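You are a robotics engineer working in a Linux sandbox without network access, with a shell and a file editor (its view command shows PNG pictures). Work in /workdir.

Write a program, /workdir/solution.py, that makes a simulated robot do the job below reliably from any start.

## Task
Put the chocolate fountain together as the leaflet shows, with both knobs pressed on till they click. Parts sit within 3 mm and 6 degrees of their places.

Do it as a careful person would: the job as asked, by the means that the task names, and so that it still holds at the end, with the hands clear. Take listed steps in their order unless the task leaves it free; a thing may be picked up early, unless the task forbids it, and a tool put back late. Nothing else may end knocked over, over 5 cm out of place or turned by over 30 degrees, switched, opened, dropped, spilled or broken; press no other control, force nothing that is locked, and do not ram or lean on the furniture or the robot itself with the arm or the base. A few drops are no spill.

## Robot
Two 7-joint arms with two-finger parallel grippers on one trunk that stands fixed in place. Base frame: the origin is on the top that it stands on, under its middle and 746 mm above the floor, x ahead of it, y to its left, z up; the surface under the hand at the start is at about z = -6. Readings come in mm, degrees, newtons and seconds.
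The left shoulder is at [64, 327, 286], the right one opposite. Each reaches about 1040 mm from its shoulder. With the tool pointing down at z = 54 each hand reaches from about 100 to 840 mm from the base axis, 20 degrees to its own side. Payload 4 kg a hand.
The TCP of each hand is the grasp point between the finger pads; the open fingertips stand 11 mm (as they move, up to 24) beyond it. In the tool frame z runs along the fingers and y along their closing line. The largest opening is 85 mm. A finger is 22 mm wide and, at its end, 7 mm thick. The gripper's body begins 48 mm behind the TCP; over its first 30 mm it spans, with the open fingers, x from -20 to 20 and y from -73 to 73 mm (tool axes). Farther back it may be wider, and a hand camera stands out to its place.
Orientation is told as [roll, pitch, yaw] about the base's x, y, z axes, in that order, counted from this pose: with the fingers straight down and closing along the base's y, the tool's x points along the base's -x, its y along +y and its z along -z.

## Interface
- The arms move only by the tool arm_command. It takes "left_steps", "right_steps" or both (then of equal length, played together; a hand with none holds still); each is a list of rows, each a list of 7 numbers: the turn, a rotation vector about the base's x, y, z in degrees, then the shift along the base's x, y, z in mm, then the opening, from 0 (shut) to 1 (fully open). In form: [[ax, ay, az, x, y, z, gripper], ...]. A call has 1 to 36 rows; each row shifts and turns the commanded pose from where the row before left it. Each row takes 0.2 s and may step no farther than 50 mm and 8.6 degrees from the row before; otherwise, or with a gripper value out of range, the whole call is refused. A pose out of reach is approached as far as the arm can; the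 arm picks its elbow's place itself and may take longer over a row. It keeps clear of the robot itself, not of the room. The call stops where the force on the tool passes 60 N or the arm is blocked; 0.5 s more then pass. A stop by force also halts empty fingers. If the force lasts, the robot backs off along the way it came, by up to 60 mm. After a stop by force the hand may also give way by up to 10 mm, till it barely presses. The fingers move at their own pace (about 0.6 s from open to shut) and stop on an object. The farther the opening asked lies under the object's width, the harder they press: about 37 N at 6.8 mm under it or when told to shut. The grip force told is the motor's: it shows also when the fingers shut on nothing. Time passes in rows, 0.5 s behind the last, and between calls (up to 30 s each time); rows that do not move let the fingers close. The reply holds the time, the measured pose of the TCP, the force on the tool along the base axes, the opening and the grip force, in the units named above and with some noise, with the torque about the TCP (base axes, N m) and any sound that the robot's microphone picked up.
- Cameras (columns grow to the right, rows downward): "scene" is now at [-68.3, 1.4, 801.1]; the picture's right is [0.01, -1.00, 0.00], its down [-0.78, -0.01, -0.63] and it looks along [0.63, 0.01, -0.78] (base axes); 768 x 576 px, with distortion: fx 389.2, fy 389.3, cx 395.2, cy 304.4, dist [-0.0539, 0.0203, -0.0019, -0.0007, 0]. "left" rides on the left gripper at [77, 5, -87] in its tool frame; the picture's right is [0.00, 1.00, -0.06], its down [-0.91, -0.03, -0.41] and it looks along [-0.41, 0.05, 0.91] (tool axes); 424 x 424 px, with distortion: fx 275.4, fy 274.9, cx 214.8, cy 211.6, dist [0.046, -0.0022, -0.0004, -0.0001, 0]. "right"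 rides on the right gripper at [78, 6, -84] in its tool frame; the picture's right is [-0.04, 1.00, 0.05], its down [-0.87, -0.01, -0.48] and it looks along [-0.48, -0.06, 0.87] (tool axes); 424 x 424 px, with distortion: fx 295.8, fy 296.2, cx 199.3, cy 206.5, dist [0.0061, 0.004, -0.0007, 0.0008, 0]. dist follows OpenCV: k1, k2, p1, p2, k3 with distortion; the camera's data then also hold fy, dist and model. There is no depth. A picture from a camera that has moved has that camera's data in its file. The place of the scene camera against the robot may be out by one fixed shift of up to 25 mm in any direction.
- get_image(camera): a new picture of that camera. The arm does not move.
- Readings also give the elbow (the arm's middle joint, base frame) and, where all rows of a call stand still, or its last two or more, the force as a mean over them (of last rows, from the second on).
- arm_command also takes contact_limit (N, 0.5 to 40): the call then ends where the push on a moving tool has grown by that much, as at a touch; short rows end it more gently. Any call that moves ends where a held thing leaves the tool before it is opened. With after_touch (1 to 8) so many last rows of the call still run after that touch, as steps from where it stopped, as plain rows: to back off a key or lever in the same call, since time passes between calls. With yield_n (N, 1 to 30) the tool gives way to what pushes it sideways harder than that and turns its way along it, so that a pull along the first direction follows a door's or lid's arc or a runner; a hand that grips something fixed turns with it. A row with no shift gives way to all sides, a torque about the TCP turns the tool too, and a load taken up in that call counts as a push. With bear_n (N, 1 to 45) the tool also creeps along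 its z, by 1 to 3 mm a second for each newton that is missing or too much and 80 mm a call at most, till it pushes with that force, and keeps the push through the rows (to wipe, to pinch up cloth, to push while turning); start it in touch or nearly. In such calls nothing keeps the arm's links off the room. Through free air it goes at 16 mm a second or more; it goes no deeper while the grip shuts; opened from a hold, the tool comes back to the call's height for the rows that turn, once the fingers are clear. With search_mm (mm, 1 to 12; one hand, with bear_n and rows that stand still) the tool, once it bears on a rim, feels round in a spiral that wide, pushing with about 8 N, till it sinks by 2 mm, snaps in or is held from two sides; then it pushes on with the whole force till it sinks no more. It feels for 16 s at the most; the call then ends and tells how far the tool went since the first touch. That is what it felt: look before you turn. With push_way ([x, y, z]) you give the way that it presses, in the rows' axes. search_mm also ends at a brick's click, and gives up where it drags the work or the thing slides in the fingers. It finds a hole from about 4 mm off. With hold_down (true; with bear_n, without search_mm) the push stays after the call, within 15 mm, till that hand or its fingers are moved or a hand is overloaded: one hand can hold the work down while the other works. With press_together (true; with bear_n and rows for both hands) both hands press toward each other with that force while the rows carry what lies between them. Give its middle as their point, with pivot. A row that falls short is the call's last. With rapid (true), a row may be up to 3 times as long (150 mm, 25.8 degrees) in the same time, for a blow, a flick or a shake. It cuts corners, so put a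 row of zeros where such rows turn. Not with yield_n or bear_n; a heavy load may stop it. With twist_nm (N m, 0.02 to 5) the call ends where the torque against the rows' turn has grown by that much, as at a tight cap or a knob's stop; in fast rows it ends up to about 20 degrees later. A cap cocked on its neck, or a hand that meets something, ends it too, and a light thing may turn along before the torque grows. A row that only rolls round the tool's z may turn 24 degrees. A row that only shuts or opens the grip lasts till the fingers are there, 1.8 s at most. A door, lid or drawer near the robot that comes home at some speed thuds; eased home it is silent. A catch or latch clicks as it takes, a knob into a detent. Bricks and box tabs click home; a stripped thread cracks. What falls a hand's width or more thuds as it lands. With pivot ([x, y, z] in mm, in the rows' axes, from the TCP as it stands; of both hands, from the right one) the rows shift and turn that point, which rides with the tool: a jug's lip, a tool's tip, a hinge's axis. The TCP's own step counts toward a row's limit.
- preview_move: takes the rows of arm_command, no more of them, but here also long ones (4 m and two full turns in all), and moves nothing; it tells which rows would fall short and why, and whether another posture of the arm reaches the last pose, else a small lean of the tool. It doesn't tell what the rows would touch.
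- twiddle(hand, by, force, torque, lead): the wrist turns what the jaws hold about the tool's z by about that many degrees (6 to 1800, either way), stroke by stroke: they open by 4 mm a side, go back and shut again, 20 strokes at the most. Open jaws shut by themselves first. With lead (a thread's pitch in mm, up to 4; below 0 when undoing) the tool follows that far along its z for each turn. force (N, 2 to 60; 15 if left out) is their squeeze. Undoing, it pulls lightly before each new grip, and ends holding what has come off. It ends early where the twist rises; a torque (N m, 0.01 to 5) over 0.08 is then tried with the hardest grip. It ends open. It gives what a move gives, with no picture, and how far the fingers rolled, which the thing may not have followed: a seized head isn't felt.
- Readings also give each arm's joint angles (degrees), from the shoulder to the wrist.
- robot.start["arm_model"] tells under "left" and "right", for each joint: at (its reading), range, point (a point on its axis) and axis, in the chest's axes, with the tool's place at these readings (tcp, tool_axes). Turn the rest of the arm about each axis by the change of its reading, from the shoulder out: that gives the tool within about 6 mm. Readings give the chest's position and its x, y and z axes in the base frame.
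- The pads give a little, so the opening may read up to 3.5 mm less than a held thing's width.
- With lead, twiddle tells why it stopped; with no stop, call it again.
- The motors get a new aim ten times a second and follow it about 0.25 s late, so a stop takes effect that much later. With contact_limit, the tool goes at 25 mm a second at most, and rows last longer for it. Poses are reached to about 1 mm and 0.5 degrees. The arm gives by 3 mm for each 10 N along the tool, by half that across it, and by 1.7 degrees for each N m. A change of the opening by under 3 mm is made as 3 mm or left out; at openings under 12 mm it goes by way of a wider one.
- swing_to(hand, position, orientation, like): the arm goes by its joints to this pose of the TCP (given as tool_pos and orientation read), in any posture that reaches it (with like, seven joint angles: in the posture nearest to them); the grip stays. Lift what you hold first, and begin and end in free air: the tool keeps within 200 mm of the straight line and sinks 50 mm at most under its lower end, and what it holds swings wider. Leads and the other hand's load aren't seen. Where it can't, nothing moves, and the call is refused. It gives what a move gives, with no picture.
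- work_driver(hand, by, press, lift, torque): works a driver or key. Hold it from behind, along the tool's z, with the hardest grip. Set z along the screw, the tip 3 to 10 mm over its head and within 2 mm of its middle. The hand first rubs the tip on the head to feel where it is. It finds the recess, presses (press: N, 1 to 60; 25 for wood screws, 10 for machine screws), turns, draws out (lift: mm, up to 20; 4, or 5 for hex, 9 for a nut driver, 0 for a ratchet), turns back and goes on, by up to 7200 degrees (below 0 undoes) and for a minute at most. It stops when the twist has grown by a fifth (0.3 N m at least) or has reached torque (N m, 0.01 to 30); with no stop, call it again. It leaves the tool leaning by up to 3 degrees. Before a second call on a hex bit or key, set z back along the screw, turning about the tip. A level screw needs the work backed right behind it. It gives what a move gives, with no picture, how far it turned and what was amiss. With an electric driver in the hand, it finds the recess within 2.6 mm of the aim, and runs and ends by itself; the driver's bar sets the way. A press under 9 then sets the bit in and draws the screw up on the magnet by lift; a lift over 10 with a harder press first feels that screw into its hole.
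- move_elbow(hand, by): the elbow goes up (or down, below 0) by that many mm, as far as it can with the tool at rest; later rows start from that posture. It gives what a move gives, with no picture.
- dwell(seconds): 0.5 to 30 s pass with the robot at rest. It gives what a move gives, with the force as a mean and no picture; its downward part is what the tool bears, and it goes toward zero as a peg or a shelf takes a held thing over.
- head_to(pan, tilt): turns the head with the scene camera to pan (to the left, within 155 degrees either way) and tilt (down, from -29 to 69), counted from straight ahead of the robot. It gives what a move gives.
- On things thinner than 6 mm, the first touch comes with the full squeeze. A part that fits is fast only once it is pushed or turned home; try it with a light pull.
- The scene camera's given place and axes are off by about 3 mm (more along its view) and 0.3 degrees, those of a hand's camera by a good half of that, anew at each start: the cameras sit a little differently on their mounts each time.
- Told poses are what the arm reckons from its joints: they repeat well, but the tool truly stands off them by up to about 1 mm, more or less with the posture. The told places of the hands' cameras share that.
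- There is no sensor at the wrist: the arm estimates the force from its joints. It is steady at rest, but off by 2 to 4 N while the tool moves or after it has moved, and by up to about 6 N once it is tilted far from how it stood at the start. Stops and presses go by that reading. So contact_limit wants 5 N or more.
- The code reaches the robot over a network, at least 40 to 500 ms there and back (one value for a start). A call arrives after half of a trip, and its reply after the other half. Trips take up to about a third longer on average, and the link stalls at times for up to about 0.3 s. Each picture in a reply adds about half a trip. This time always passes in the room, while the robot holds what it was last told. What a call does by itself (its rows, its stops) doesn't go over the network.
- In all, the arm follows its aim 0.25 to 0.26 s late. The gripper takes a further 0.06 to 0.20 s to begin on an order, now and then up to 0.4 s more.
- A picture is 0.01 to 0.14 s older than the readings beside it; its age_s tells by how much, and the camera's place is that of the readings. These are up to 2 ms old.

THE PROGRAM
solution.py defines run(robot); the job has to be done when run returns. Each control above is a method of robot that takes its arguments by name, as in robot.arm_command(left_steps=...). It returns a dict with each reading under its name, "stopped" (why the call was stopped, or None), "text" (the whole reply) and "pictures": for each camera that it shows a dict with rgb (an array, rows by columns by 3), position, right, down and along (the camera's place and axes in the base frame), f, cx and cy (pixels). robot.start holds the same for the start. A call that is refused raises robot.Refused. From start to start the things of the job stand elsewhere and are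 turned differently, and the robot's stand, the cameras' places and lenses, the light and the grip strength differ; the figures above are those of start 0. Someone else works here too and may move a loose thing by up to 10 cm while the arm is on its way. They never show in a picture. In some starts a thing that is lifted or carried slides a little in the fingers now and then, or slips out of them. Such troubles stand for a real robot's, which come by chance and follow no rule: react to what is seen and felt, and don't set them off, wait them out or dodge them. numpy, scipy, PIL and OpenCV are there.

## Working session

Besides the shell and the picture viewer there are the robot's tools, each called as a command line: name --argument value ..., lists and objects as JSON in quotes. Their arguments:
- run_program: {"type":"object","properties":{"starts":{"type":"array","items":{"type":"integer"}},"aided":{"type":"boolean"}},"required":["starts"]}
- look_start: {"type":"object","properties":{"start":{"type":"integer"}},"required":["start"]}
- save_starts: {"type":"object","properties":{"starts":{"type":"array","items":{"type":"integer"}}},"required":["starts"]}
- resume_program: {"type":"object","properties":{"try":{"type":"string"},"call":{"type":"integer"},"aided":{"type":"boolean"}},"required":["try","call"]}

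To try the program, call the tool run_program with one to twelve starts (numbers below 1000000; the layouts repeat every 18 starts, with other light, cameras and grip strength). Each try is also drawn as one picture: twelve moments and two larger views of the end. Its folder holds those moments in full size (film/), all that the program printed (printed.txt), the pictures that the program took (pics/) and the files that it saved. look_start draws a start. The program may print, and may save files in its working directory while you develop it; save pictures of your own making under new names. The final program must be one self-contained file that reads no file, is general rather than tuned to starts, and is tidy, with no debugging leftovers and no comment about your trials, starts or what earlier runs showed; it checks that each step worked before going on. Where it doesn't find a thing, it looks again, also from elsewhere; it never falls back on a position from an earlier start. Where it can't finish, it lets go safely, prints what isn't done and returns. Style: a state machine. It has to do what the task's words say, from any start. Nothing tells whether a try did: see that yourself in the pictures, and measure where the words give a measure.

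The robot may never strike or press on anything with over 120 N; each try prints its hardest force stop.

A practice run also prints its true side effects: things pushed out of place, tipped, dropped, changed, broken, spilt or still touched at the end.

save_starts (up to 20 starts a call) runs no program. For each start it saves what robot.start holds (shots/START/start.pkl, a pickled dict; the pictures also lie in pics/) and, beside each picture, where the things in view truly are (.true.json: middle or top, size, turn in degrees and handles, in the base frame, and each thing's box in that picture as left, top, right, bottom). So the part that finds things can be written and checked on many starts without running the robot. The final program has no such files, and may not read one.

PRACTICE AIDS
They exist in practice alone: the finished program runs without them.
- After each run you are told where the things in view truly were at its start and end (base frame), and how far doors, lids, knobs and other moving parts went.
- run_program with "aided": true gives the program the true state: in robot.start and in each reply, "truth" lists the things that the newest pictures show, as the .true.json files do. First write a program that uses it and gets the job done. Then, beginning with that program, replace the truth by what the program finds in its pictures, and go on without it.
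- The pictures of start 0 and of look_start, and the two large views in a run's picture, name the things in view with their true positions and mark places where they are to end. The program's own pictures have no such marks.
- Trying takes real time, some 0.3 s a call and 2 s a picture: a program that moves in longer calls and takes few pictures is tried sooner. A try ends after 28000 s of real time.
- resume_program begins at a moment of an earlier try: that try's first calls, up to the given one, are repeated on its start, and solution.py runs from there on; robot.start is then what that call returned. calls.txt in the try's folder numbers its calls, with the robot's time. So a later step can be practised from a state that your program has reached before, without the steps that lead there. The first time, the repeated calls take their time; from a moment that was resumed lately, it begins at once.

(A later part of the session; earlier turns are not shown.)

```bash
cd /workdir && cat src/h_job.py; cat dev/debug.py dev/events.py dev/replay.py dev/rec.py dev/ed.py dev/lib.py
```

```text
# ------------------------------------------------------------------- the job

PATIENCE = 10
NUDGES = [np.zeros(3), np.zeros(3), *(1.4 * heading(a) for a in (0, 180, 90, 270))]
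PRESSES = (14, 19, 24, 29, 34, 39, 45, 45)


class Job:
    """The state machine: each state is a method that returns the next one."""

    def __init__(self, robot):
        self.link = Link(robot)
        self.arms = [Arm(self.link, name) for name in ("left", "right")]
        self.bench = Bench()
        self.rng = np.random.default_rng(0)
        self.todo = list(STEPS)
        self.arm, self.watchers = self.arms[0], []
        self.part = self.plan = self.target = self.place = None
        self.unseen = [Body(Block((200, -900, -50), (1200, 900, 290)), Pose())]
        self.scene_view = self.last_seen = self.trouble = None
        self.shift = np.zeros(3)
        self.snags = []
        self.setbacks = self.searches = self.carries = self.blocks = 0

    def run(self):
        state = self.overview
        while state:
            try:
                state = state()
            except Setback as setback:
                self.trouble, self.setbacks = setback, self.setbacks + 1
                state = self.recover if self.setbacks < PATIENCE + 4 else self.report

    # --- helpers

    @property
    def step(self):
        return self.todo[0]

    @property
    def seat(self):
        _, seat, rims, top = self.step
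        top, *rims = (np.array([top, *rims]) - seat[2]) * self.bench.scale
        return Target(Pose(self.bench.at(seat)), top + HOVER, rims)

    @property
    def clicked(self):
        return bool(self.link.sounds) and self.link.sounds[-1] != "pop"

    @property
    def width(self):
        return self.plan.pick.width

    def sits(self, part):
        offset = part.middle - self.seat.pose(part.shape.middle)
        return norm(offset) < 3 and angle_between(part.pose.axis, UP) < 5

    def lift(self, part):
        """How far a part must go straight up to be free."""
        offset = part.pose.p - self.seat.pose.p
        return max(LIFT, self.seat.rise - offset[2]) if norm(offset[:2]) < 25 else LIFT

    def other(self, arm):
        return self.arms[arm is self.arms[0]]

    def obstacles(self, arm):
        other = self.other(arm)
        known = self.bench.things() + self.bench.ground() if self.bench.fountain else []
        return [MAST, *other.bodies(other.joints), *self.unseen, *known]

    def scene(self, arm, part):
        """What the hand must keep away from at a part, and what its fingers may come close to."""
        bench, other = self.bench, self.other(arm)
        loose = [body for body in bench.loose() if body is not part]
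        return ([MAST, *other.bodies(other.rest), *self.snags, *bench.leaflet, *loose],
                bench.ground() + bench.base() + bench.tower())

    def targets(self, part, direct=True):
        """Where a part may go: its seat, else a free spot on the board from which it can be taken anew."""
        bench = self.bench
        if direct:
            yield self.seat
        spots = bench.on_board(grid((-60, 101), (-340, 361), 20))
        room = gaps(as_balls(spots + 20 * UP, part.shape.radius)[:, None], bench.things() + self.snags)
        for i in peaks((room + self.rng.uniform(0, 15, len(room))) * (room > 10), spots, 4, 80):
            yield Target(Pose(spots[i]), LIFT, [])

    def travel(self, arm, goal):
        if not arm.travel(goal, self.obstacles(arm)):
            raise Setback(f"there is no clear way for the {arm.name} arm")

    def park(self, arm):
        """Takes an arm to its rest; if there is no way, the other one first."""
        if not arm.resting and not arm.travel(arm.rest, self.obstacles(arm)):
            self.travel(self.other(arm), self.other(arm).rest)
            self.travel(arm, arm.rest)

    def picture(self, name):
        picture = self.link.call("get_image", camera=name)["pictures"][name]
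        blockers = [body for arm in self.arms
                    for body in (arm.hand_bodies(arm.pose) if arm.name == name else arm.bodies(arm.joints))]
        return View(picture, name, self.bench.mounts, blockers)

    def aim_camera(self, arm, points, earlier, distances, tilts, extra=()):
        """Brings the arm's camera to where it adds most to earlier views of the points; tells whether it could."""
        obstacles, hiders = [*self.obstacles(arm), *extra], [*self.bench.things(), *extra]
        free = (posture for posture in vantages(arm, points, earlier, distances, tilts, hiders, self.rng)
                if gaps(arm.balls(posture[None]), obstacles)[0] > 18)
        return any(arm.travel(posture, obstacles) for posture in itertools.islice(free, 4))

    def look_at(self, arm, points, views, distances):
        """A list with one new view of the points by the arm's camera; empty if the arm can get none."""
        self.arm = arm
        earlier = [(view.shows(points, self.bench.things()), unit(view.camera.p - points)) for view in views]
        return [self.picture(arm.name)] if self.aim_camera(arm, points, earlier, distances, (-15, 65)) else []

    def look_at_fountain(self, part):
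        """Views by the working and the watching hand, each laid on the fountain so that its camera's errors cancel."""
        views = [self.picture(arm.name) for arm in (self.arm, *self.watchers)]
        if self.bench.follow_base(views, [part]):
            raise Setback("the fountain's base has been moved")
        views[0].shift = self.shift
        for view in views:
            self.bench.register(view, [part])
        self.shift = views[0].shift
        log("shifts", *[view.shift for view in views], angle_between(views[0].camera.p - part.middle, views[-1].camera.p - part.middle), quiet=True)
        return views

    def look_at_part(self):
        """Measures the chosen part anew from where the hand is; gives the pose in which to grip it."""
        bench, part, pick = self.bench, self.part, self.plan.pick
        view, others = self.picture(self.arm.name), bench.things(part)
        body = bench.measure([view], part, others, shift=2, tilt=3, reaches=(6, 4.5, 3, 1.5, 1.5))
        log("look", bench.mark(part.kind, body, [view], others), body.middle - part.middle, angle_between(body.pose.axis, part.pose.axis))
        if bench.mark(part.kind, body, [view], others) < least_mark(part.kind) - 0.05:
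            part.pose = None
            raise Setback(f"the {part.kind} is not where it was")
        part.pose = body.pose
        return Pose(part.pose.p, turn_onto(pick.pose.axis, part.pose.axis) @ pick.pose.R) @ self.plan.grip

    def tool_over_target(self, height):
        """The tool's pose that holds the part squarely at a height over its target."""
        held, target = self.arm.held.pose, self.target.pose
        foot = target.p - self.shift + NUDGES[self.blocks] + UP * height
        return Pose(foot, turn_onto(held.axis, target.axis) @ held.R) @ self.arm.load.pose.inverse()

    def height_over_target(self):
        return (self.arm.held.pose.p + self.shift - self.target.pose.p)[2]

    # --- states

    def overview(self):
        """Clears the head camera's view, and finds the fountain's base and the leaflet roughly."""
        bench = self.bench
        for arm in self.arms:
            if arm.pose.p[2] < 365:
                arm.glide(arm.pose.moved(UP * (370 - arm.pose.p[2])))
        for arm in self.arms:
            self.park(arm)
        bench.mounts["scene"] = Pose()
        for pan, tilt in np.roll([(0, 52), (-15, 48), (15, 48), (0, 40)], -self.setbacks, axis=0).tolist():
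            self.link.call("head_to", pan=pan, tilt=tilt)
            view = self.picture("scene")
            found = find_fountain([view], grid((300, 850), (-350, 350), 5, 8), range(-90, 90, 3))
            leaflet = found and find_leaflet(view, found[0], found[0].p[2] - 14)
            if leaflet:
                bench.fountain, bench.board, bench.scale = found[0], *found
                bench.leaflet, self.scene_view = leaflet, view
                self.unseen = [Body(Block((-220, -500, -50), (270, 520, 170)), bench.fountain)]
                return self.survey
        raise Setback("the fountain's base and its leaflet are not in sight")

    def survey(self):
        """Looks at the base and the board with both hands, measures them, and finds the parts."""
        bench, scene = self.bench, self.scene_view
        base = bench.at([*circle((0, 0, 90), 95)[::3], *DISCS, (0, 0, 92)]) + UP
        board = bench.at(grid((-200, 250), (-440, 470), 40, 15))
        close, wide = [], []
        for arm in self.arms:
            own = []
            for distances in ((300, 340), (230, 280), (230, 280)):
                own += self.look_at(arm, base, own, distances)
            close += own
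            half = board[arm.side * bench.fountain.local(board)[:, 1] > -40]
            for _ in range(4):
                wide += self.look_at(arm, half, close + wide, (310, 420))
            self.park(arm)
        rough, yaw = bench.fountain, round(bearing(bench.fountain.R[:, 0]))
        places = np.concatenate([grid((-40, 40), (-40, 40), 3, z) + rough.p * [1, 1, 0] for z in (-8, 0, 8, 16, 24)])
        found = find_fountain(close[::2], places, range(yaw - 8, yaw + 9))
        if not found:
            raise Setback("the hands' cameras do not show the fountain's base")
        bench.fountain, bench.board, bench.scale = found[0], *found
        bench.mounts["scene"] = Pose((bench.fountain.p - rough.p) @ scene.told.R)
        views = [scene, *close, *wide]
        bench.calibrate(views, (9, 6, 4.5, 3, 2.25, 1.5))
        bench.leaflet = find_leaflet(scene, bench.fountain, bench.at(BOARD[0])[2]) or bench.leaflet
        bench.learn_tints(views)
        bench.parts = [Part(kind, shape) for kind, shape in part_shapes(bench.scale).items()
                       for step in STEPS if step.kind == kind]
        bench.take_stock(views, bench.at(grid((-240, 280), (-500, 520), 3.5)))
        bench.calibrate(views, (2.25, 1.5, 1.5))
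        self.unseen, self.searches = [], 1
        return self.choose

    def choose(self):
        """Counts a step as done once its part sits; else picks the part, the hand and the grip for it."""
        if not self.todo:
            return self.finish
        if self.clicked and "knob" in self.step.kind:
            return self.advance
        bench = self.bench
        ready = [part for part in bench.loose() if part.kind == self.step.kind]
        if any(map(self.sits, ready)):
            self.part = next(filter(self.sits, ready))
            return self.press if "knob" in self.step.kind else self.advance
        if self.setbacks >= PATIENCE:
            return self.finish
        if bench.lost() and self.searches < (2 if ready else 5):
            return self.search
        if not ready:
            self.trouble = f"the {self.step.kind} is nowhere to be seen"
            return self.finish
        for target in self.targets(ready[0]):
            plans = [plan_move(arm, part, self.lift(part), target, bench.scale, self.scene(arm, part))
                     for arm in self.arms for part in ready]
            self.plan = min(filter(None, plans), key=lambda plan: plan.cost, default=None)
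            if self.plan:
                self.arm, self.part, self.last_seen = self.plan.arm, self.plan.part, self.plan.part.middle
                return self.reach
        self.snags, self.last_seen, ready[0].pose = [], ready[0].middle, None
        raise Setback(f"there is no way to take the {self.step.kind}")

    def search(self):
        """Looks again for the lost parts: first where one was last, then all round."""
        bench, seat = self.bench, self.seat
        tallest = max(2 * part.shape.reach if part.kind == "auger" else 70 for part in bench.lost())
        self.unseen = [Body(Block((-300, -600, -50), (350, 620, tallest)), bench.board)]
        if self.searches == 0 and self.last_seen is not None:
            arms, looks = [self.arm], 3
            points, places = (self.last_seen + grid((-150, 151), (-150, 151), step) for step in (25, 3))
        else:
            arms, looks = self.arms, 5
            points, places = (bench.on_board(grid((-330, 350), (-600, 620), step)) for step in (45, 3.5))
        self.searches += 1
        points[:, 2] = bench.floor(points) + 15
        views = []
        for arm in arms:
            self.park(self.other(arm))
            if norm((points - seat.pose.p)[:, :2]).min() < 40:
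                for _ in range(2):
                    views += self.look_at(arm, np.array(circle(seat.pose.p + 20 * UP, 35)), views, (220, 280))
            for _ in range(looks):
                views += self.look_at(arm, points, views, (280, 380))
            self.park(arm)
        bench.follow_base(views, [])
        bench.take_stock([self.picture("scene"), *views], places, self.seat, self.step.kind)
        self.unseen = []
        return self.choose

    def reach(self):
        """Brings the open hand before the part."""
        self.park(self.other(self.arm))
        self.travel(self.arm, self.plan.pick.postures[0])
        return self.grasp

    def grasp(self):
        """Closes in on the part, looking at it on the way, grips it and lifts it."""
        arm, part, width = self.arm, self.part, self.width
        tool = self.look_at_part()
        arm.set_opening(width + SLACK)
        for distance in (35, 0):
            if not arm.glide(tool.moved(-distance * tool.axis), 20, touch=7):
                self.snags += [Body(pad, arm.pose.moved(3 * tool.axis)) for pad in finger_blocks(arm.width)[:2]]
                part.pose = None
                raise Setback(f"the hand met something on its way to the {part.kind}")
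            tool = self.look_at_part()
        if part.kind == "seal ring":
            arm.glide(tool.moved(-(1 + 0.5 * min(self.setbacks, 3)) * part.pose.axis), 10)
            arm.set_opening(width - RING_SQUEEZE, 8)
            arm.least_width = 0.0
        else:
            arm.glide(tool, 10)
            arm.set_opening(width - SQUEEZE)
            arm.least_width = width - 0.6 * SQUEEZE
        log("grasp", width, arm.width, arm.reading("finger_force"))
        lifted, pose, part.pose = tool.moved(UP * self.lift(part)), part.pose, None
        if not arm.least_width < arm.width < width + 3:
            raise Setback(f"the fingers have not closed on the {part.kind}")
        arm.load = Body(part.shape, (tool if part.kind == "seal ring" else arm.pose).inverse() @ pose)
        self.searches, self.carries, self.snags = 0, 0, []
        self.link.sounds.clear()
        arm.glide(lifted, 25, touch=15)
        return self.carry

    def carry(self):
        """Takes the part over its seat, or over a free spot if it cannot be seated with this grip."""
        arm, part = self.arm, self.part
        self.park(self.other(arm))
        self.carries, self.blocks, self.shift, self.watchers = self.carries + 1, 0, np.zeros(3), []
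        for self.target in self.targets(part, self.carries <= 3 and self.setbacks < PATIENCE):
< truncated lines 302-378 >
...xis] for change in np.diff(tip_reach(widths))], widths[1:])
        else:
            arm.set_opening(self.width + SLACK)
        arm.glide(arm.aim.moved(backward(arm.aim)), 50)
        arm.set_opening(OPEN)
        if not self.target.rims:
            raise Setback(f"the {part.kind} had to be set aside")
        return self.verify

    def verify(self):
        """Sees whether the part has come to rest on its seat."""
        part = self.part
        released, part.pose = Body(part.shape, part.pose), None
        self.bench.locate_over(part, self.look_at_fountain(released), self.seat)
        if not (part.pose and self.sits(part)):
            part.pose = None
            raise Setback(f"the {part.kind} does not sit in its place")
        return self.choose

    def press(self):
        """Presses the knob with the shut fingertips, harder and harder till it clicks."""
        knob = self.part
        tips = Pose(UP * (knob.shape.height + tip_reach(0)), tool_axes(0, 0))
        for arm in (self.arm, self.other(self.arm)):
            way = nearest_passage(arm, passages(arm, self.seat.pose, tips, backward, backward, 0, self.scene(arm, knob)))
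            if way:
                break
        else:
            raise Setback(f"there is no way to press the {knob.kind}")
        self.arm, (above, _, touching, _) = arm, way.path
        self.park(self.other(arm))
        arm.set_opening(0)
        self.travel(arm, way.postures[0])
        if arm.glide(touching.moved(5 * UP), 25, touch=7):
            arm.glide(touching.moved(-3 * UP), 5, touch=6)
            for force in PRESSES:
                if not self.clicked:
                    arm.rows([np.zeros(6)] * 7, bear_n=force)
                    log("press", force, arm.pose.p - touching.p, arm.reading("contact_force"))
        arm.glide(above, 50)
        arm.glide(Pose(arm.aim.p + above.p - arm.pose.p, above.R), 50)
        arm.set_opening(OPEN)
        if not self.clicked:
            raise Setback(f"the {knob.kind} has not clicked")
        return self.advance

    def advance(self):
        """Goes on to the leaflet's next step."""
        self.part.pose, self.part.seated = self.part.pose or self.seat.pose, True
        self.todo.pop(0)
        self.link.sounds.clear()
        self.setbacks, self.searches, self.last_seen = 0, 0, None
        for arm in self.arms:
            arm.shunned.clear()
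        return self.choose

    def recover(self):
        """Gets the hand clear after a setback, and goes on from what is known."""
        arm = self.arm
        for either in self.arms:
            either.shunned.append(either.goal)
        if self.bench.parts:
            self.unseen = []
        if arm.load:
            if norm((arm.held.pose.p - self.seat.pose.p)[:2]) < 25:
                rise = self.seat.rise - (arm.held.pose.p - self.seat.pose.p)[2]
                if rise > 2 and not arm.glide(arm.aim.moved(rise * UP), 25, touch=15):
                    return self.release
            return self.carry
        if arm.loss is not None:
            self.last_seen, arm.loss = arm.loss, None
        if self.plan and arm.opening < self.width:
            arm.set_opening(self.width + SLACK)
        hand = hand_balls(round(OPEN))
        poses = [arm.aim.moved(shift) for shift in (0, backward(arm.aim))]
        here, back = gaps(np.array([np.c_[pose(hand[:, :3]), hand[:, 3]] for pose in poses]), self.obstacles(arm))
        if back > min(here, 10):
            arm.glide(poses[1], 25, touch=15)
        arm.set_opening(OPEN)
        return self.choose if self.bench.parts else self.overview if self.setbacks < 4 else self.finish

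    def finish(self):
        """Takes both hands away from the work."""
        for arm in self.arms:
            self.park(arm)
        return self.report

    def report(self):
        if self.todo:
            print(f"Not done: {', '.join(step.kind for step in self.todo)} ({self.trouble}).")
        else:
            print("The fountain is put together, and both knobs have clicked.")


def run(robot):
    Job(robot).run()


import pickle,traceback,time
np.set_printoptions(precision=2,suppress=True,linewidth=170,legacy='1.25')
_L=[]; _REC=[]; _SNAP={}; _J=[]; _TR={}
def log(*a,quiet=False):
    _L.append(('q' if quiet else '')+'[%d] '%len(_REC)+' '.join('%.2f'%x if isinstance(x,float) else str(np.round(x,2)) if isinstance(x,tuple) else str(x) for x in a))
def _pp(p): return None if p is None else (p.p.copy(),p.R.copy())
def _snap():
    if not _J or not _J[0].bench.fountain: return
    j=_J[0]; b=j.bench
    _SNAP[len(_REC)]=dict(fountain=_pp(b.fountain),scale=b.scale,mounts={k:_pp(v) for k,v in b.mounts.items()},tints=dict(b.board_tints),
        leaflet=[(x.shape.low,x.shape.high,_pp(x.pose)) for x in b.leaflet],parts=[(p.kind,_pp(p.pose),p.seated) for p in b.parts],
        load=j.arm.load and _pp(j.arm.load.pose),arm=j.arm.name,part=j.part and b.parts.index(j.part),todo=len(j.todo),state=_J[1],shift=j.shift.copy())
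class _Rec:
    def __init__(s,r): s.r=r; s.Refused=r.Refused; s.start=r.start
    def __getattr__(s,k):
        def f(**a):
            try: rep=getattr(s.r,k)(**a)
            except s.Refused as e: _REC.append((k,a,str(e))); log('REFUSED',k,str(e)); raise
            _REC.append((k,a,rep))
            if k=='get_image': _snap()
            if rep.get('heard'): log('   HEARD',rep['heard'])
            if rep.get('stopped') and 'as much as was asked' not in rep['stopped']: log('   STOP',k,rep.get('stopped'))
            return rep
        return f
def _wrap(name):
    f=getattr(Job,name)
    def g(self):
        t=time.process_time(); _J[:]=[self,name]
        if self.link.readings['clock']>1500 or t>900: raise RuntimeError('debug guard')
        try: r=f(self)
        except Setback as e: log('SETBACK in',name,str(e)); raise
        if name=='choose' and r==self.reach:
            p=self.plan; log('== plan',p.part.kind,p.arm.name,p.part.middle.round(),'tilt',round(angle_between(p.grip.axis,-UP)),'az',round(bearing((p.pick.pose@p.grip).R[:,1]))+90,'cost',float(p.pick.cost),float(p.cost),'cpu',time.process_time()-t,'clock',self.link.readings['clock'])
        if name in('survey','search'): log(name.upper(),self.bench.fountain.p,float(self.bench.scale*100),'cpu',time.process_time()-t,'lost',[p.kind for p in self.bench.lost()])
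        if name=='report': log('REPORT',[s.kind for s in self.todo],self.link.readings['clock'])
        return r
    g.__name__=name
    setattr(Job,name,g)
_seen=False
for _n in list(vars(Job)):
    _seen|=_n=='overview'
    if _seen and callable(vars(Job)[_n]) and vars(Job)[_n].__code__.co_argcount==1: _wrap(_n)
def run(robot):
    try: Job(_Rec(robot)).run()
    except Exception: log(traceback.format_exc()); print(_L[-1][-400:])
    open('log.txt','w').write('\n'.join(_L)+'\n')
    for k,a,r in _REC:
        for p in (r.get('pictures') or {}).values() if isinstance(r,dict) else (): p['rgb']=cv2.imencode('.png',np.asarray(p['rgb']))[1]
    pickle.dump((robot.start,_REC),open('rec.pkl','wb')); pickle.dump(_SNAP,open('snap.pkl','wb'))
import sys,pickle,glob,numpy as np
from scipy.spatial.transform import Rotation
np.set_printoptions(precision=0,suppress=True)
for d in sorted(sum([glob.glob('/workdir/runs/'+a) for a in sys.argv[1:]],[])):
    try: start,R=pickle.load(open(d+'/rec.pkl','rb'))
    except Exception: continue
    print(d[14:])
    known=[dict(t) for t in start.get('truth',[])]; st=dict(start); inhand={}
    for i,(k,a,r) in enumerate(R,1):
        if not isinstance(r,dict): continue
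        st.update(r); T=r.get('truth') or []
        pairs=sorted([(np.linalg.norm(np.subtract(t['centre'],q['centre'])),n,m) for n,t in enumerate(T) for m,q in enumerate(known) if q['name']==t['name']])
        un,um=set(),set()
        for dist,n,m in pairs:
            if n in un or m in um: continue
            if dist>30 and 'tube' in T[n]['name']:
                if sum('tube' in q['name'] for q in known)<3 and not known[m].get('h'): continue
                if not known[m].get('h') and any(q.get('h') and x not in um and 'tube' in q['name'] for x,q in enumerate(known)): continue
            un.add(n); um.add(m); t,q=T[n],known[m]; c=np.array(t['centre']); loc=None
            for h in('left','right'):
                Rm=Rotation.from_euler('xyz',st[h+'_orientation'],degrees=True).as_matrix()@np.diag([-1,1,-1]); l=(c-st[h+'_tool_pos'])@Rm
                if abs(l[1])<5 and np.linalg.norm(l)<(110 if 'auger' in t['name'] else 50) and st[h+'_gripper_width']<56 and (st[h+'_finger_force']>8 or 'ring' in t['name'] and st[h+'_gripper_width']<43) and (q.get('h') or dist>3): loc=(h,l)
            if q.get('h') and loc:
                if np.linalg.norm(loc[1]-q['h'][1])>2.2: print('  ',i,k[:5],st['clock'],'SLIDE',t['name'],loc[1]-q['h'][1],'tilt',t.get('tilt'),'z',c[2]); q['h']=loc
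            elif q.get('h'):
                if dist>6: print('  ',i,k[:5],st['clock'],'DROP',t['name'],q['centre'],'->',c,'tilt',t.get('tilt'),'held for %.1f'%(st['clock']-q['t']),r.get('heard'),(r.get('stopped') or '')[:70])
                q['h']=None
            elif loc: q['h']=loc; q['t']=st['clock']
            elif dist>4: print('  ',i,k[:5],st['clock'],'MOVED',t['name'],q['centre'],'->',c,'tilt',t.get('tilt'),'tcp',min((np.array(st[h+'_tool_pos'])-q['centre'] for h in('left','right')),key=np.linalg.norm))
            q['centre']=t['centre']
        known+=[dict(t) for n,t in enumerate(T) if n not in un]
exec(open('/workdir/dev/lib.py').read())
VERB=[False]
def log(*a,quiet=False):
    if VERB[0]: print('   ',*[round(x,2) if isinstance(x,float) else x for x in a])
NAMES={'tube':'tower tube','large tier':'large fountain tier','medium tier':'medium fountain tier','small tier':'small fountain tier','crown':'fountain crown'}
P=lambda t: None if t is None else Pose(*t)
class Run:
    def __init__(s,name):
        s.name=name; s.start,s.R=pickle.load(open(f'/workdir/runs/{name}/rec.pkl','rb')); s.S=pickle.load(open(f'/workdir/runs/{name}/snap.pkl','rb'))
        s.job=Job(type('R',(),{'start':s.start})); s.shapes=None
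    def readings(s,i):
        for k,a,r in s.R[max(0,i-6):i]:
            if isinstance(r,dict): s.job.link.readings.update(r)
    def at(s,i):
        j=s.job; b=j.bench; S=s.S[i]; s.readings(i)
        b.board=P(S["fountain"]); b.fountain,b.scale,b.board_tints=P(S['fountain']),S['scale'],S['tints']; b.mounts.update({k:P(v) for k,v in S['mounts'].items()})
        b.leaflet=[Body(Block(l,h),P(p)) for l,h,p in S['leaflet']]
        if S['parts']: s.shapes=s.shapes or part_shapes(b.scale)
        b.parts=[]
        for k,p,se in S['parts']:
            q=Part(k,s.shapes[k]); q.pose,q.seated=P(p),se; b.parts.append(q)
        j.arm=j.arms[S['arm']=='right']; j.part=None if S['part'] is None else b.parts[S['part']]; j.todo=STEPS[len(STEPS)-S['todo']:]; j.shift=S['shift']; j.unseen=[]
        for a in j.arms: a.load=None; a.aim=a.pose
        if S['load']: j.arm.load=Body(j.part.shape,P(S['load']))
        return j
    def view(s,i):
        j=s.job; s.readings(i); (n,p),=s.R[i-1][2]['pictures'].items(); p=dict(p,rgb=cv2.imdecode(p['rgb'],1))
        return View(p,n,j.bench.mounts,[b for a in j.arms for b in (a.hand_bodies(a.pose) if a.name==n else a.bodies(a.joints))])
    def truth(s,i,kind,near):
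        T=[t for k,a,r in s.R[max(0,i-2):i][::-1] if isinstance(r,dict) for t in r.get('truth') or [] if t['name']==NAMES.get(kind,kind)]
        return min(T,key=lambda t:round(norm(np.array(t['centre'])-near)/30),default=None)
    def pics(s,*states): return [i for i,S in s.S.items() if S['state'] in states]
import pickle,sys,glob,cv2,numpy as np
sys.path.insert(0,'/workdir/dev')
from sheet import sheet
def loadrec(r):
    return pickle.load(open(glob.glob(f'/workdir/runs/{r}/rec.pkl')[0],'rb'))
if __name__=='__main__':
    start,R=loadrec(sys.argv[1]); mode=sys.argv[2]
    if mode=='pics':
        a,b=map(int,sys.argv[3].split('-')) if '-' in sys.argv[3] else (0,9999); only=None if '-' in sys.argv[3] else list(map(int,sys.argv[3].split(',')))
        ims=[]
        for i,(k,_,r) in enumerate(R,1):
            if k=='get_image' and a<=i<=b and (not only or i in only):
                for n,p in r['pictures'].items():
                    im=cv2.imdecode(p['rgb'],1)[:,:,::-1].copy()
                    if n=='scene': im=im[76:500,172:596].copy()
                    if len(sys.argv)>5: im=cv2.resize(im,None,fx=float(sys.argv[5]),fy=float(sys.argv[5]))
                    cv2.putText(im,f'{i}{n[0]}',(5,15),0,.5,(0,255,0)); ims.append(im)
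        sheet(ims,int(sys.argv[4]),'/workdir/pics/a.png')
    if mode=='calls':
        a,b=map(int,sys.argv[3].split('-'))
        for i,(k,g,r) in enumerate(R,1):
            if a<=i<=b:
                h=g.get('hand') or g.get('camera') or ('left' if 'left_steps' in g else 'right')
                gg={q:(f'{len(v)}x sum',np.round(np.sum(v,0)[:6],1).tolist(),round(v[-1][6]*85,1)) if 'steps' in q else np.round(v,1).tolist() if isinstance(v,list) else v for q,v in g.items()}
                print(i,k,gg,'->',r if isinstance(r,str) else (r.get('clock'),r.get(h+'_tool_pos'),r.get(h+'_contact_force'),r.get(h+'_gripper_width'),r.get(h+'_finger_force'),(r['stopped'] or '')[:60],{q:v for q,v in r.items() if q not in start and q not in('stopped','truth') and 'mean' not in q}))
    if mode=='truth':
        last={}
        for i,(k,g,r) in enumerate(R,1):
            for t in (r.get('truth') or []) if isinstance(r,dict) else []:
                key=(t['name'],tuple(t['centre']),t.get('tilt'))
                if key not in last and i>int(sys.argv[3]) and (len(sys.argv)<5 or sys.argv[4] in t['name']): print(i,t['name'],t['centre'],t.get('tilt'),t.get('foot_top_z',t.get('top_z')),{x:t[x] for x in t if x not in ('name','centre','size','yaw','tilt','foot_top_z','box','top_z','corners')} or '')
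                last[key]=1
def sub(f,a,b):
    f='/workdir/src/'+{'a':'a_head','b':'b_geom','c':'c_model','d':'d_view','e':'e_find','z':'e_zbench','f':'f_arm','g':'g_plan','h':'h_job'}[f]+'.py'
    s=open(f).read()
    if isinstance(a,tuple):
        assert s.count(a[0])==1,(f,a[0],s.count(a[0])); i=s.index(a[0]); k=s.index(a[1],i+1); s=s[:i]+b+s[k:]
    else:
        assert s.count(a)==1,(f,a,s.count(a)); s=s.replace(a,b)
    open(f,'w').write(s)
import pickle,sys,glob,json,time,os
os.environ['OPENBLAS_NUM_THREADS']='1'
sys.path.insert(0,'/workdir/dev')
from sheet import sheet
for f in sorted(glob.glob('/workdir/src/*.py')): exec(compile(open(f).read(),f,'exec'))
np.set_printoptions(precision=2,suppress=True,linewidth=170)
def draw(v,bodies,k=2,others=()):
    im=cv2.resize(v.rgb[:,:,::-1].clip(0,255).astype(np.uint8),None,fx=k,fy=k)
    for b in bodies:
        for u in v.trace(b,[o for o in [*bodies,*others] if o is not b and not isinstance(o.shape,Wire)])[1]: cv2.circle(im,(int((u[0]+.5)*k),int((u[1]+.5)*k)),0 if k<2 else 1,(0,255,0),-1)
    return im
```

```bash
cd /workdir && sed -n 296,384p src/h_job.py
```

```text
    def carry(self):
        """Takes the part over its seat, or over a free spot if it cannot be seated with this grip."""
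        arm, part = self.arm, self.part
        self.park(self.other(arm))
        self.carries, self.blocks, self.shift, self.watchers = self.carries + 1, 0, np.zeros(3), []
        for self.target in self.targets(part, self.carries <= 3 and self.setbacks < PATIENCE):
            self.place = nearest_passage(arm, passages(arm, self.target.pose, arm.load.pose.inverse(),
                                                       lambda _: self.target.rise * UP, backward, self.width,
                                                       self.scene(arm, part)))
            if self.place:
                log("carry", self.target.pose.p, self.place.cost)
                self.travel(arm, self.place.postures[0])
                return self.watch
        raise Setback(f"there is no way to set the {part.kind} down")

    def watch(self):
        """Brings the idle hand to where it sees the held part and its target from another side."""
        arm, idle, shape, (pose, rise, _) = self.arm, self.other(self.arm), self.part.shape, self.target
        skin = shape.skin(12)
        points = np.concatenate([arm.held.pose(skin), pose(skin)])
        work = [body for joints in self.place.postures[[0, 2, 3]] for body in arm.bodies(joints)]
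        self.unseen = [Body(shape.filled, pose.moved(UP * height)) for height in np.linspace(0, rise, 5)]
        own = [(True, unit((arm.pose @ arm.camera).p - arm.held.middle))] * 2
        self.watchers = [idle] * self.aim_camera(idle, points, own, (220, 290), (15, 100), work)
        self.unseen = []
        return self.align

    def align(self):
        """Measures how the part sits in the fingers, and where it is against the fountain."""
        arm, kind = self.arm, self.part.kind
        views = self.look_at_fountain(arm.held)
        tool = arm.pose.moved(self.shift)
        expected = Body(self.part.shape, tool @ arm.load.pose)
        if kind == "seal ring":
            seen = self.bench.locate_held_ring(views[0], expected, tool, arm.width)
            if not seen:
                arm.load = None
        else:
            seen = self.bench.locate_held(kind, views, expected, tool)
        if not seen:
            raise Setback(f"the {kind} does not show between the fingers")
        arm.load.pose = tool.inverse() @ seen.pose
        return self.lower

    def lower(self):
        """Lowers the part to just above the next rim, or gently past it, or onto its seat."""
        arm, height, ring = self.arm, self.height_over_target(), self.part.kind == "seal ring"
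        rim = max((rim for rim in self.target.rims if rim < height + 1), default=None)
        if rim is None:
            stages, then = [(3, 12), (1.5 if ring else -8, 4)], self.release
        elif height > rim + 9:
            stages, then = [(rim + 5, 25)], self.align
        elif ring and arm.opening < self.width - RING_SQUEEZE / 2:
            stages, then = [(rim + 1, 8)], self.ease
        else:
            stages, then = [(rim - 4, 5)], self.lower
        for goal, speed in [(height, 15), *stages]:
            if not arm.glide(self.tool_over_target(goal), speed, touch=6):
                log("touch", self.height_over_target(), goal, arm.reading("contact_force"))
                return self.release if self.height_over_target() < 3 else self.retry
        return then

    def ease(self):
        """Lets the ring spring back far enough to pass over the boss."""
        self.arm.set_opening(self.width - RING_SQUEEZE / 2 + 0.5)
        return self.lower

    def retry(self):
        """Lifts a part that has caught on something, to aim it anew."""
        if self.blocks + 1 == len(NUDGES):
            raise Setback(f"the {self.part.kind} does not go down")
        self.blocks += 1
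        self.arm.glide(self.arm.aim.moved(7 * UP), 15)
        return self.align

    def release(self):
        """Opens the fingers, with the ring's at an even height, and draws the hand back."""
        arm, part = self.arm, self.part
        log("release", self.height_over_target(), arm.reading("contact_force"))
        part.pose, self.last_seen, arm.load = arm.held.pose, arm.held.middle, None
        if part.kind == "seal ring":
            widths = np.linspace(arm.opening, OPEN, 7)
            arm.rows([np.r_[0, 0, 0, -change * arm.aim.axis] for change in np.diff(tip_reach(widths))], widths[1:])
        else:
            arm.set_opening(self.width + SLACK)
        arm.glide(arm.aim.moved(backward(arm.aim)), 50)
        arm.set_opening(OPEN)
        if not self.target.rims:
            raise Setback(f"the {part.kind} had to be set aside")
```

```bash
cd /workdir && python3 dev/events.py '013*'; for s in 55 56 57 58 59 60 61 62 63 64 65 66; do echo "--- $s"; grep -v '^q' runs/013_start$s/log.txt | grep 'SETB\|SEARCH\|STOP\|REF\|REPORT\|SURVEY' | cut -c1-170; done
```

```text
013_start55
   82 arm_c 232.7 SLIDE seal ring [-0.  0.  2.] tilt None z 75.0
   215 swing 528.7 SLIDE tower tube [-1.  2. -1.] tilt 1 z 331.0
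   298 get_i 713.3 SLIDE tower tube [ 2.  1. -1.] tilt 0 z 258.0
013_start56
   70 arm_c 182.4 SLIDE seal ring [-0.  0.  4.] tilt None z 82.0
   96 swing 225.4 SLIDE auger [-1.  0.  2.] tilt 0 z 187.0
   418 swing 888.0 SLIDE small fountain tier [0. 1. 5.] tilt 1 z 269.0
   424 swing 907.1 SLIDE small fountain tier [-0.  0.  5.] tilt 0 z 264.0
013_start57
   79 arm_c 191.1 SLIDE seal ring [ 1. -1.  8.] tilt None z 78.0
   83 arm_c 195.8 SLIDE seal ring [ 0.  1. -4.] tilt None z 70.0
013_start58
   92 arm_c 245.6 SLIDE seal ring [-1.  1.  7.] tilt None z 82.0
   96 arm_c 251.1 SLIDE seal ring [ 1.  1. -4.] tilt None z 73.0
013_start59
   72 arm_c 209.3 SLIDE seal ring [-2. -0.  7.] tilt None z 72.0
   76 arm_c 215.1 SLIDE seal ring [-0. -1. -4.] tilt None z 64.0
   215 swing 540.3 SLIDE large fountain tier [ 1. -2.  0.] tilt 12 z 215.0
   222 arm_c 556.6 SLIDE large fountain tier [-1.  2. -0.] tilt 0 z 22.0
013_start60
   68 arm_c 194.7 SLIDE seal ring [1. 1. 4.] tilt None z 82.0
   305 swing 676.8 SLIDE tower tube [-4.  0.  1.] tilt 5 z 322.0
   386 swing 850.8 MOVED medium fountain tier [673.0, -333.0, 28.0] -> [ 614. -318.   28.] tilt 0 tcp [ 0. 55. 78.]
   610 swing 1303.2 SLIDE heat knob [ -4.  -1. -52.] tilt 10 z 131.0
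013_start61
   71 arm_c 185.2 SLIDE seal ring [0. 1. 3.] tilt None z 86.0
   328 swing 669.6 MOVED small fountain tier [664.0, -149.0, 29.0] -> [ 607. -158.   29.] tilt 0 tcp [-2. -0. 98.]
013_start62
   465 arm_c 1122.8 MOVED small fountain tier [568.0, -224.0, 31.0] -> [ 498. -291.   31.] tilt 0 tcp [-0. -0. 62.]
013_start63
   71 arm_c 201.8 SLIDE seal ring [-0.  0.  3.] tilt None z 88.0
013_start64
   82 arm_c 210.5 SLIDE seal ring [ 0. -0.  3.] tilt None z 83.0
   246 arm_c 499.0 MOVED medium fountain tier [610.0, -486.0, 28.0] -> [ 584. -392.   28.] tilt 0 tcp [ -4. -29.  52.]
013_start65
013_start66
   86 arm_c 234.3 SLIDE seal ring [0. 0. 2.] tilt None z 70.0
   472 arm_c 1216.5 MOVED tower tube [836.0, 324.0, 15.0] -> [835. 330.  15.] tilt 90 tcp [-9.  9. 79.]
--- 55
[55] SURVEY [ 545.53 -143.08    5.04] 97.16 cpu 128.71 lost []
[257] REFUSED swing_to it found no way there; nothing moved
[257] SETBACK in watch swing_to was refused: it found no way there; nothing moved
[431] SETBACK in retry the heat knob does not go down
[468] SETBACK in verify the heat knob does not sit in its place
[485] SEARCH [ 545.53 -143.08    5.04] 97.16 cpu 2.98 lost []
[521] SETBACK in verify the motor knob does not sit in its place
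[540] SEARCH [ 545.53 -143.08    5.04] 97.16 cpu 3.23 lost []
[553] REPORT [] 1247.70
--- 56
[43] SURVEY [527.84 -24.65   4.99] 99.19 cpu 48.05 lost []
[246] REFUSED swing_to it found no way there; nothing moved
[246] SETBACK in watch swing_to was refused: it found no way there; nothing moved
[249] REFUSED swing_to it found no way there; nothing moved
[249] SETBACK in watch swing_to was refused: it found no way there; nothing moved
[254] SETBACK in align the fountain's base has been moved
[267] SETBACK in release the medium tier had to be set aside
[329] SETBACK in align the fountain's base has been moved
[378] REFUSED swing_to it found no way there; nothing moved
[378] SETBACK in watch swing_to was refused: it found no way there; nothing moved
[384] REFUSED swing_to it found no way there; nothing moved
[384] SETBACK in watch swing_to was refused: it found no way there; nothing moved
[389] REFUSED swing_to it found no way there; nothing moved
[389] SETBACK in watch swing_to was refused: it found no way there; nothing moved
[402] SETBACK in release the small tier had to be set aside
[420] REFUSED swing_to it found no way there; nothing moved
[420] SETBACK in watch swing_to was refused: it found no way there; nothing moved
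[423] REFUSED swing_to it found no way there; nothing moved
[423] SETBACK in watch swing_to was refused: it found no way there; nothing moved
[553] REPORT [] 1131.90
--- 57
[52] SURVEY [509.52 -17.     8.3 ] 95.40 cpu 80.08 lost []
[108] REFUSED swing_to it found no way there; nothing moved
[108] SETBACK in watch swing_to was refused: it found no way there; nothing moved
[113] REFUSED swing_to it found no way there; nothing moved
[113] SETBACK in watch swing_to was refused: it found no way there; nothing moved
[442] SETBACK in retry the heat knob does not go down
[524] REPORT [] 951.30
--- 58
[63] SURVEY [590.05 -23.93   9.34] 99.37 cpu 59.89 lost []
[79] REFUSED swing_to it found no way there; nothing moved
[79] SETBACK in watch swing_to was refused: it found no way there; nothing moved
[261] REFUSED swing_to it found no way there; nothing moved
[261] SETBACK in watch swing_to was refused: it found no way there; nothing moved
[266] SETBACK in align the fountain's base has been moved
[275] SETBACK in align the medium tier does not show between the fingers
[285] SETBACK in align the medium tier does not show between the fingers
[293] SETBACK in align the fountain's base has been moved
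[303] SETBACK in align the medium tier does not show between the fingers
[314] SETBACK in align the medium tier does not show between the fingers
[325] SETBACK in align the medium tier does not show between the fingers
[340] SETBACK in release the medium tier had to be set aside
[360] SETBACK in align the fountain's base has been moved
[378] SETBACK in release the medium tier had to be set aside
[385] REPORT ['medium tier', 'tube', 'small tier', 'crown', 'heat knob', 'motor knob'] 936.10
--- 59
[45] SURVEY [568.82  23.31   4.27] 92.69 cpu 88.98 lost []
[102] REFUSED swing_to it found no way there; nothing moved
[102] SETBACK in watch swing_to was refused: it found no way there; nothing moved
[144] REFUSED swing_to it found no way there; nothing moved
[144] SETBACK in watch swing_to was refused: it found no way there; nothing moved
[198] SETBACK in align the large tier does not show between the fingers
[202] REFUSED swing_to it found no way there; nothing moved
[202] SETBACK in watch swing_to was refused: it found no way there; nothing moved
[211] REFUSED swing_to it found no way there; nothing moved
[211] SETBACK in watch swing_to was refused: it found no way there; nothing moved
[216] REFUSED swing_to it found no way there; nothing moved
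[216] SETBACK in carry swing_to was refused: it found no way there; nothing moved
[217] REFUSED swing_to it found no way there; nothing moved
[217] SETBACK in carry swing_to was refused: it found no way there; nothing moved
[226] SETBACK in release the large tier had to be set aside
[321] REFUSED swing_to it found no way there; nothing moved
[321] SETBACK in watch swing_to was refused: it found no way there; nothing moved
[351] SETBACK in grasp the fingers have not closed on the tube
[370] SEARCH [568.82  23.31   4.27] 92.69 cpu 5.40 lost []
[370] SETBACK in reach there is no clear way for the right arm
[372] SETBACK in reach there is no clear way for the right arm
[374] SETBACK in reach there is no clear way for the right arm
[534] SETBACK in retry the heat knob does not go down
[598] SETBACK in verify the motor knob does not sit in its place
[618] SEARCH [568.82  23.31   4.27] 92.69 cpu 3.67 lost []
[633] REPORT [] 1427.20
--- 60
[45] SURVEY [541.23 -20.1    9.89] 93.06 cpu 64.30 lost []
[92] REFUSED swing_to it found no way there; nothing moved
[92] SETBACK in watch swing_to was refused: it found no way there; nothing moved
[121] REFUSED swing_to it found no way there; nothing moved
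[121] SETBACK in watch swing_to was refused: it found no way there; nothing moved
[163] REFUSED swing_to it found no way there; nothing moved
[163] SETBACK in watch swing_to was refused: it found no way there; nothing moved
[166] REFUSED swing_to it found no way there; nothing moved
[166] SETBACK in watch swing_to was refused: it found no way there; nothing moved
[173] REFUSED swing_to it found no way there; nothing moved
[173] SETBACK in watch swing_to was refused: it found no way there; nothing moved
[189] SETBACK in release the large tier had to be set aside
[241] REFUSED swing_to it found no way there; nothing moved
[241] SETBACK in watch swing_to was refused: it found no way there; nothing moved
[246] REFUSED swing_to it found no way there; nothing moved
[246] SETBACK in watch swing_to was refused: it found no way there; nothing moved
[272] SETBACK in align the tube does not show between the fingers
[287] SETBACK in release the tube had to be set aside
[308] REFUSED swing_to it found no way there; nothing moved
[308] SETBACK in watch swing_to was refused: it found no way there; nothing moved
[311] REFUSED swing_to it found no way there; nothing moved
[311] SETBACK in watch swing_to was refused: it found no way there; nothing moved
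[318] REFUSED swing_to it found no way there; nothing moved
[318] SETBACK in watch swing_to was refused: it found no way there; nothing moved
[333] SETBACK in release the tube had to be set aside
[387] SETBACK in grasp the medium tier is not where it was
[398] SEARCH [541.23 -20.1    9.89] 93.06 cpu 2.68 lost []
[414] REFUSED swing_to it found no way there; nothing moved
[414] SETBACK in watch swing_to was refused: it found no way there; nothing moved
[418] REFUSED swing_to it found no way there; nothing moved
[418] SETBACK in watch swing_to was refused: it found no way there; nothing moved
[492] REFUSED swing_to it found no way there; nothing moved
[492] SETBACK in watch swing_to was refused: it found no way there; nothing moved
[496] REFUSED swing_to it found no way there; nothing moved
[496] SETBACK in watch swing_to was refused: it found no way there; nothing moved
[499] REFUSED swing_to it found no way there; nothing moved
[499] SETBACK in watch swing_to was refused: it found no way there; nothing moved
[513] SETBACK in release the small tier had to be set aside
[554] SETBACK in grasp the crown is not where it was
[566] SEARCH [541.23 -20.1    9.89] 93.06 cpu 2.09 lost []
[611] SETBACK in align the heat knob does not show between the fingers
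[613] SETBACK in align the heat knob does not show between the fingers
[615] SETBACK in align the heat knob does not show between the fingers
[622] SETBACK in align the heat knob does not show between the fingers
[631] SETBACK in align the heat knob does not show between the fingers
[636] SETBACK in align the heat knob does not show between the fingers
[642] SETBACK in align the heat knob does not show between the fingers
[651] SETBACK in align the heat knob does not show between the fingers
[660] SETBACK in align the heat knob does not show between the fingers
[669] SETBACK in align the heat knob does not show between the fingers
[675] SETBACK in align the heat knob does not show between the fingers
[683] SETBACK in align the heat knob does not show between the fingers
--- 61
[49] SURVEY [525.58  -2.45  10.3 ] 97.69 cpu 61.93 lost []
[240] REFUSED swing_to it found no way there; nothing moved
[240] SETBACK in watch swing_to was refused: it found no way there; nothing moved
[243] REFUSED swing_to it found no way there; nothing moved
[243] SETBACK in watch swing_to was refused: it found no way there; nothing moved
[262] SETBACK in verify the medium tier does not sit in its place
[283] SEARCH [525.58  -2.45  10.3 ] 97.69 cpu 4.71 lost []
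[296] REFUSED swing_to it found no way there; nothing moved
[296] SETBACK in watch swing_to was refused: it found no way there; nothing moved
[329] SETBACK in grasp the small tier is not where it was
[347] SEARCH [525.58  -2.45  10.3 ] 97.69 cpu 5.18 lost []
[393] REFUSED swing_to it found no way there; nothing moved
[393] SETBACK in watch swing_to was refused: it found no way there; nothing moved
[398] REFUSED swing_to it found no way there; nothing moved
[398] SETBACK in watch swing_to was refused: it found no way there; nothing moved
[403] REFUSED swing_to it found no way there; nothing moved
[403] SETBACK in watch swing_to was refused: it found no way there; nothing moved
[414] SETBACK in release the crown had to be set aside
[524] REPORT [] 1055.80
--- 62
[57] SURVEY [533.11  23.83  12.79] 96.09 cpu 60.69 lost []
[106] REFUSED swing_to it found no way there; nothing moved
[106] SETBACK in watch swing_to was refused: it found no way there; nothing moved
[111] REFUSED swing_to it found no way there; nothing moved
[111] SETBACK in watch swing_to was refused: it found no way there; nothing moved
[224] REFUSED swing_to it found no way there; nothing moved
[224] SETBACK in watch swing_to was refused: it found no way there; nothing moved
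[229] REFUSED swing_to it found no way there; nothing moved
[229] SETBACK in watch swing_to was refused: it found no way there; nothing moved
[290] SETBACK in grasp the medium tier is not where it was
[302] SEARCH [533.11  23.83  12.79] 96.09 cpu 2.60 lost []
[332] SETBACK in verify the medium tier does not sit in its place
[350] SEARCH [533.11  23.83  12.79] 96.09 cpu 4.75 lost []
[357] SETBACK in grasp the tube is not where it was
[377] SEARCH [533.11  23.83  12.79] 96.09 cpu 2.87 lost []
[431] REFUSED swing_to it found no way there; nothing moved
[431] SETBACK in watch swing_to was refused: it found no way there; nothing moved
[437] REFUSED swing_to it found no way there; nothing moved
[437] SETBACK in watch swing_to was refused: it found no way there; nothing moved
[441] REFUSED swing_to it found no way there; nothing moved
[441] SETBACK in watch swing_to was refused: it found no way there; nothing moved
[455] SETBACK in release the small tier had to be set aside
[466] SETBACK in grasp the small tier is not where it was
[486] SEARCH [533.11  23.83  12.79] 96.09 cpu 3.32 lost []
[535] REFUSED swing_to it found no way there; nothing moved
[535] SETBACK in watch swing_to was refused: it found no way there; nothing moved
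[550] SETBACK in verify the crown does not sit in its place
[566] SEARCH [533.11  23.83  12.79] 96.09 cpu 4.12 lost []
[592] SETBACK in verify the heat knob does not sit in its place
[611] SEARCH [533.11  23.83  12.79] 96.09 cpu 3.54 lost []
--- 63
[48] SURVEY [523.11   5.13  11.53] 98.37 cpu 59.15 lost []
[240] REFUSED swing_to it found no way there; nothing moved
[240] SETBACK in watch swing_to was refused: it found no way there; nothing moved
[259] SETBACK in verify the medium tier does not sit in its place
[280] SEARCH [523.11   5.13  11.53] 98.37 cpu 4.82 lost []
[439] SETBACK in align the motor knob does not show between the fingers
[471] SETBACK in verify the motor knob does not sit in its place
[490] SEARCH [523.11   5.13  11.53] 98.37 cpu 3.15 lost []
[504] REPORT [] 1001.80
--- 64
[56] SURVEY [ 531.16 -117.58    9.08] 95.83 cpu 57.89 lost []
[247] SETBACK in grasp the medium tier is not where it was
[257] SEARCH [ 531.16 -117.58    9.08] 95.83 cpu 2.60 lost []
[286] SETBACK in verify the medium tier does not sit in its place
[310] SEARCH [ 531.16 -117.58    9.08] 95.83 cpu 5.07 lost []
[324] REFUSED swing_to it found no way there; nothing moved
[324] SETBACK in watch swing_to was refused: it found no way there; nothing moved
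[326] REFUSED swing_to it found no way there; nothing moved
[326] SETBACK in watch swing_to was refused: it found no way there; nothing moved
[401] REFUSED swing_to it found no way there; nothing moved
[401] SETBACK in watch swing_to was refused: it found no way there; nothing moved
[415] SETBACK in verify the crown does not sit in its place
[433] SEARCH [ 531.16 -117.58    9.08] 95.83 cpu 4.49 lost []
[480] SETBACK in retry the heat knob does not go down
[495] SETBACK in verify the heat knob does not sit in its place
[511] SETBACK in search there is no clear way for the left arm
[565] SEARCH [ 531.16 -117.58    9.08] 95.83 cpu 8.53 lost []
[620] SETBACK in retry the motor knob does not go down
[654] SETBACK in verify the motor knob does not sit in its place
[675] SEARCH [ 531.16 -117.58    9.08] 95.83 cpu 3.26 lost []
[686] REPORT [] 1314.90
--- 65
[50] SURVEY [574.15 -82.96  11.64] 94.65 cpu 51.56 lost []
[134] REFUSED swing_to it found no way there; nothing moved
[134] SETBACK in watch swing_to was refused: it found no way there; nothing moved
[207] REFUSED swing_to it found no way there; nothing moved
[207] SETBACK in watch swing_to was refused: it found no way there; nothing moved
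[257] REFUSED swing_to it found no way there; nothing moved
[257] SETBACK in watch swing_to was refused: it found no way there; nothing moved
[263] SETBACK in align the medium tier does not show between the fingers
[271] REFUSED swing_to it found no way there; nothing moved
[271] SETBACK in watch swing_to was refused: it found no way there; nothing moved
[287] SETBACK in release the medium tier had to be set aside
[389] REFUSED swing_to it found no way there; nothing moved
[389] SETBACK in watch swing_to was refused: it found no way there; nothing moved
[479] SETBACK in verify the heat knob does not sit in its place
[499] SEARCH [574.15 -82.96  11.64] 94.65 cpu 3.14 lost []
[561] REPORT [] 1350.50
--- 66
[57] SURVEY [589.39 -60.92   9.16] 94.28 cpu 86.84 lost []
[239] REFUSED swing_to it found no way there; nothing moved
[239] SETBACK in watch swing_to was refused: it found no way there; nothing moved
[269] SETBACK in grasp the fingers have not closed on the tube
[285] SEARCH [589.39 -60.92   9.16] 94.28 cpu 5.15 lost []
[295] SETBACK in grasp the fingers have not closed on the tube
[350] SEARCH [589.39 -60.92   9.16] 94.28 cpu 37.58 lost []
[359] SETBACK in grasp the fingers have not closed on the tube
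[406] SEARCH [589.39 -60.92   9.16] 94.28 cpu 35.29 lost []
[414] SETBACK in grasp the tube is not where it was
[461] SEARCH [589.39 -60.92   9.16] 94.28 cpu 36.33 lost []
[470] SETBACK in grasp the fingers have not closed on the tube
[518] SEARCH [589.39 -60.92   9.16] 94.28 cpu 38.30 lost []
[527] SETBACK in grasp the fingers have not closed on the tube
[531] REPORT ['tube', 'small tier', 'crown', 'heat knob', 'motor knob'] 1402.10
```

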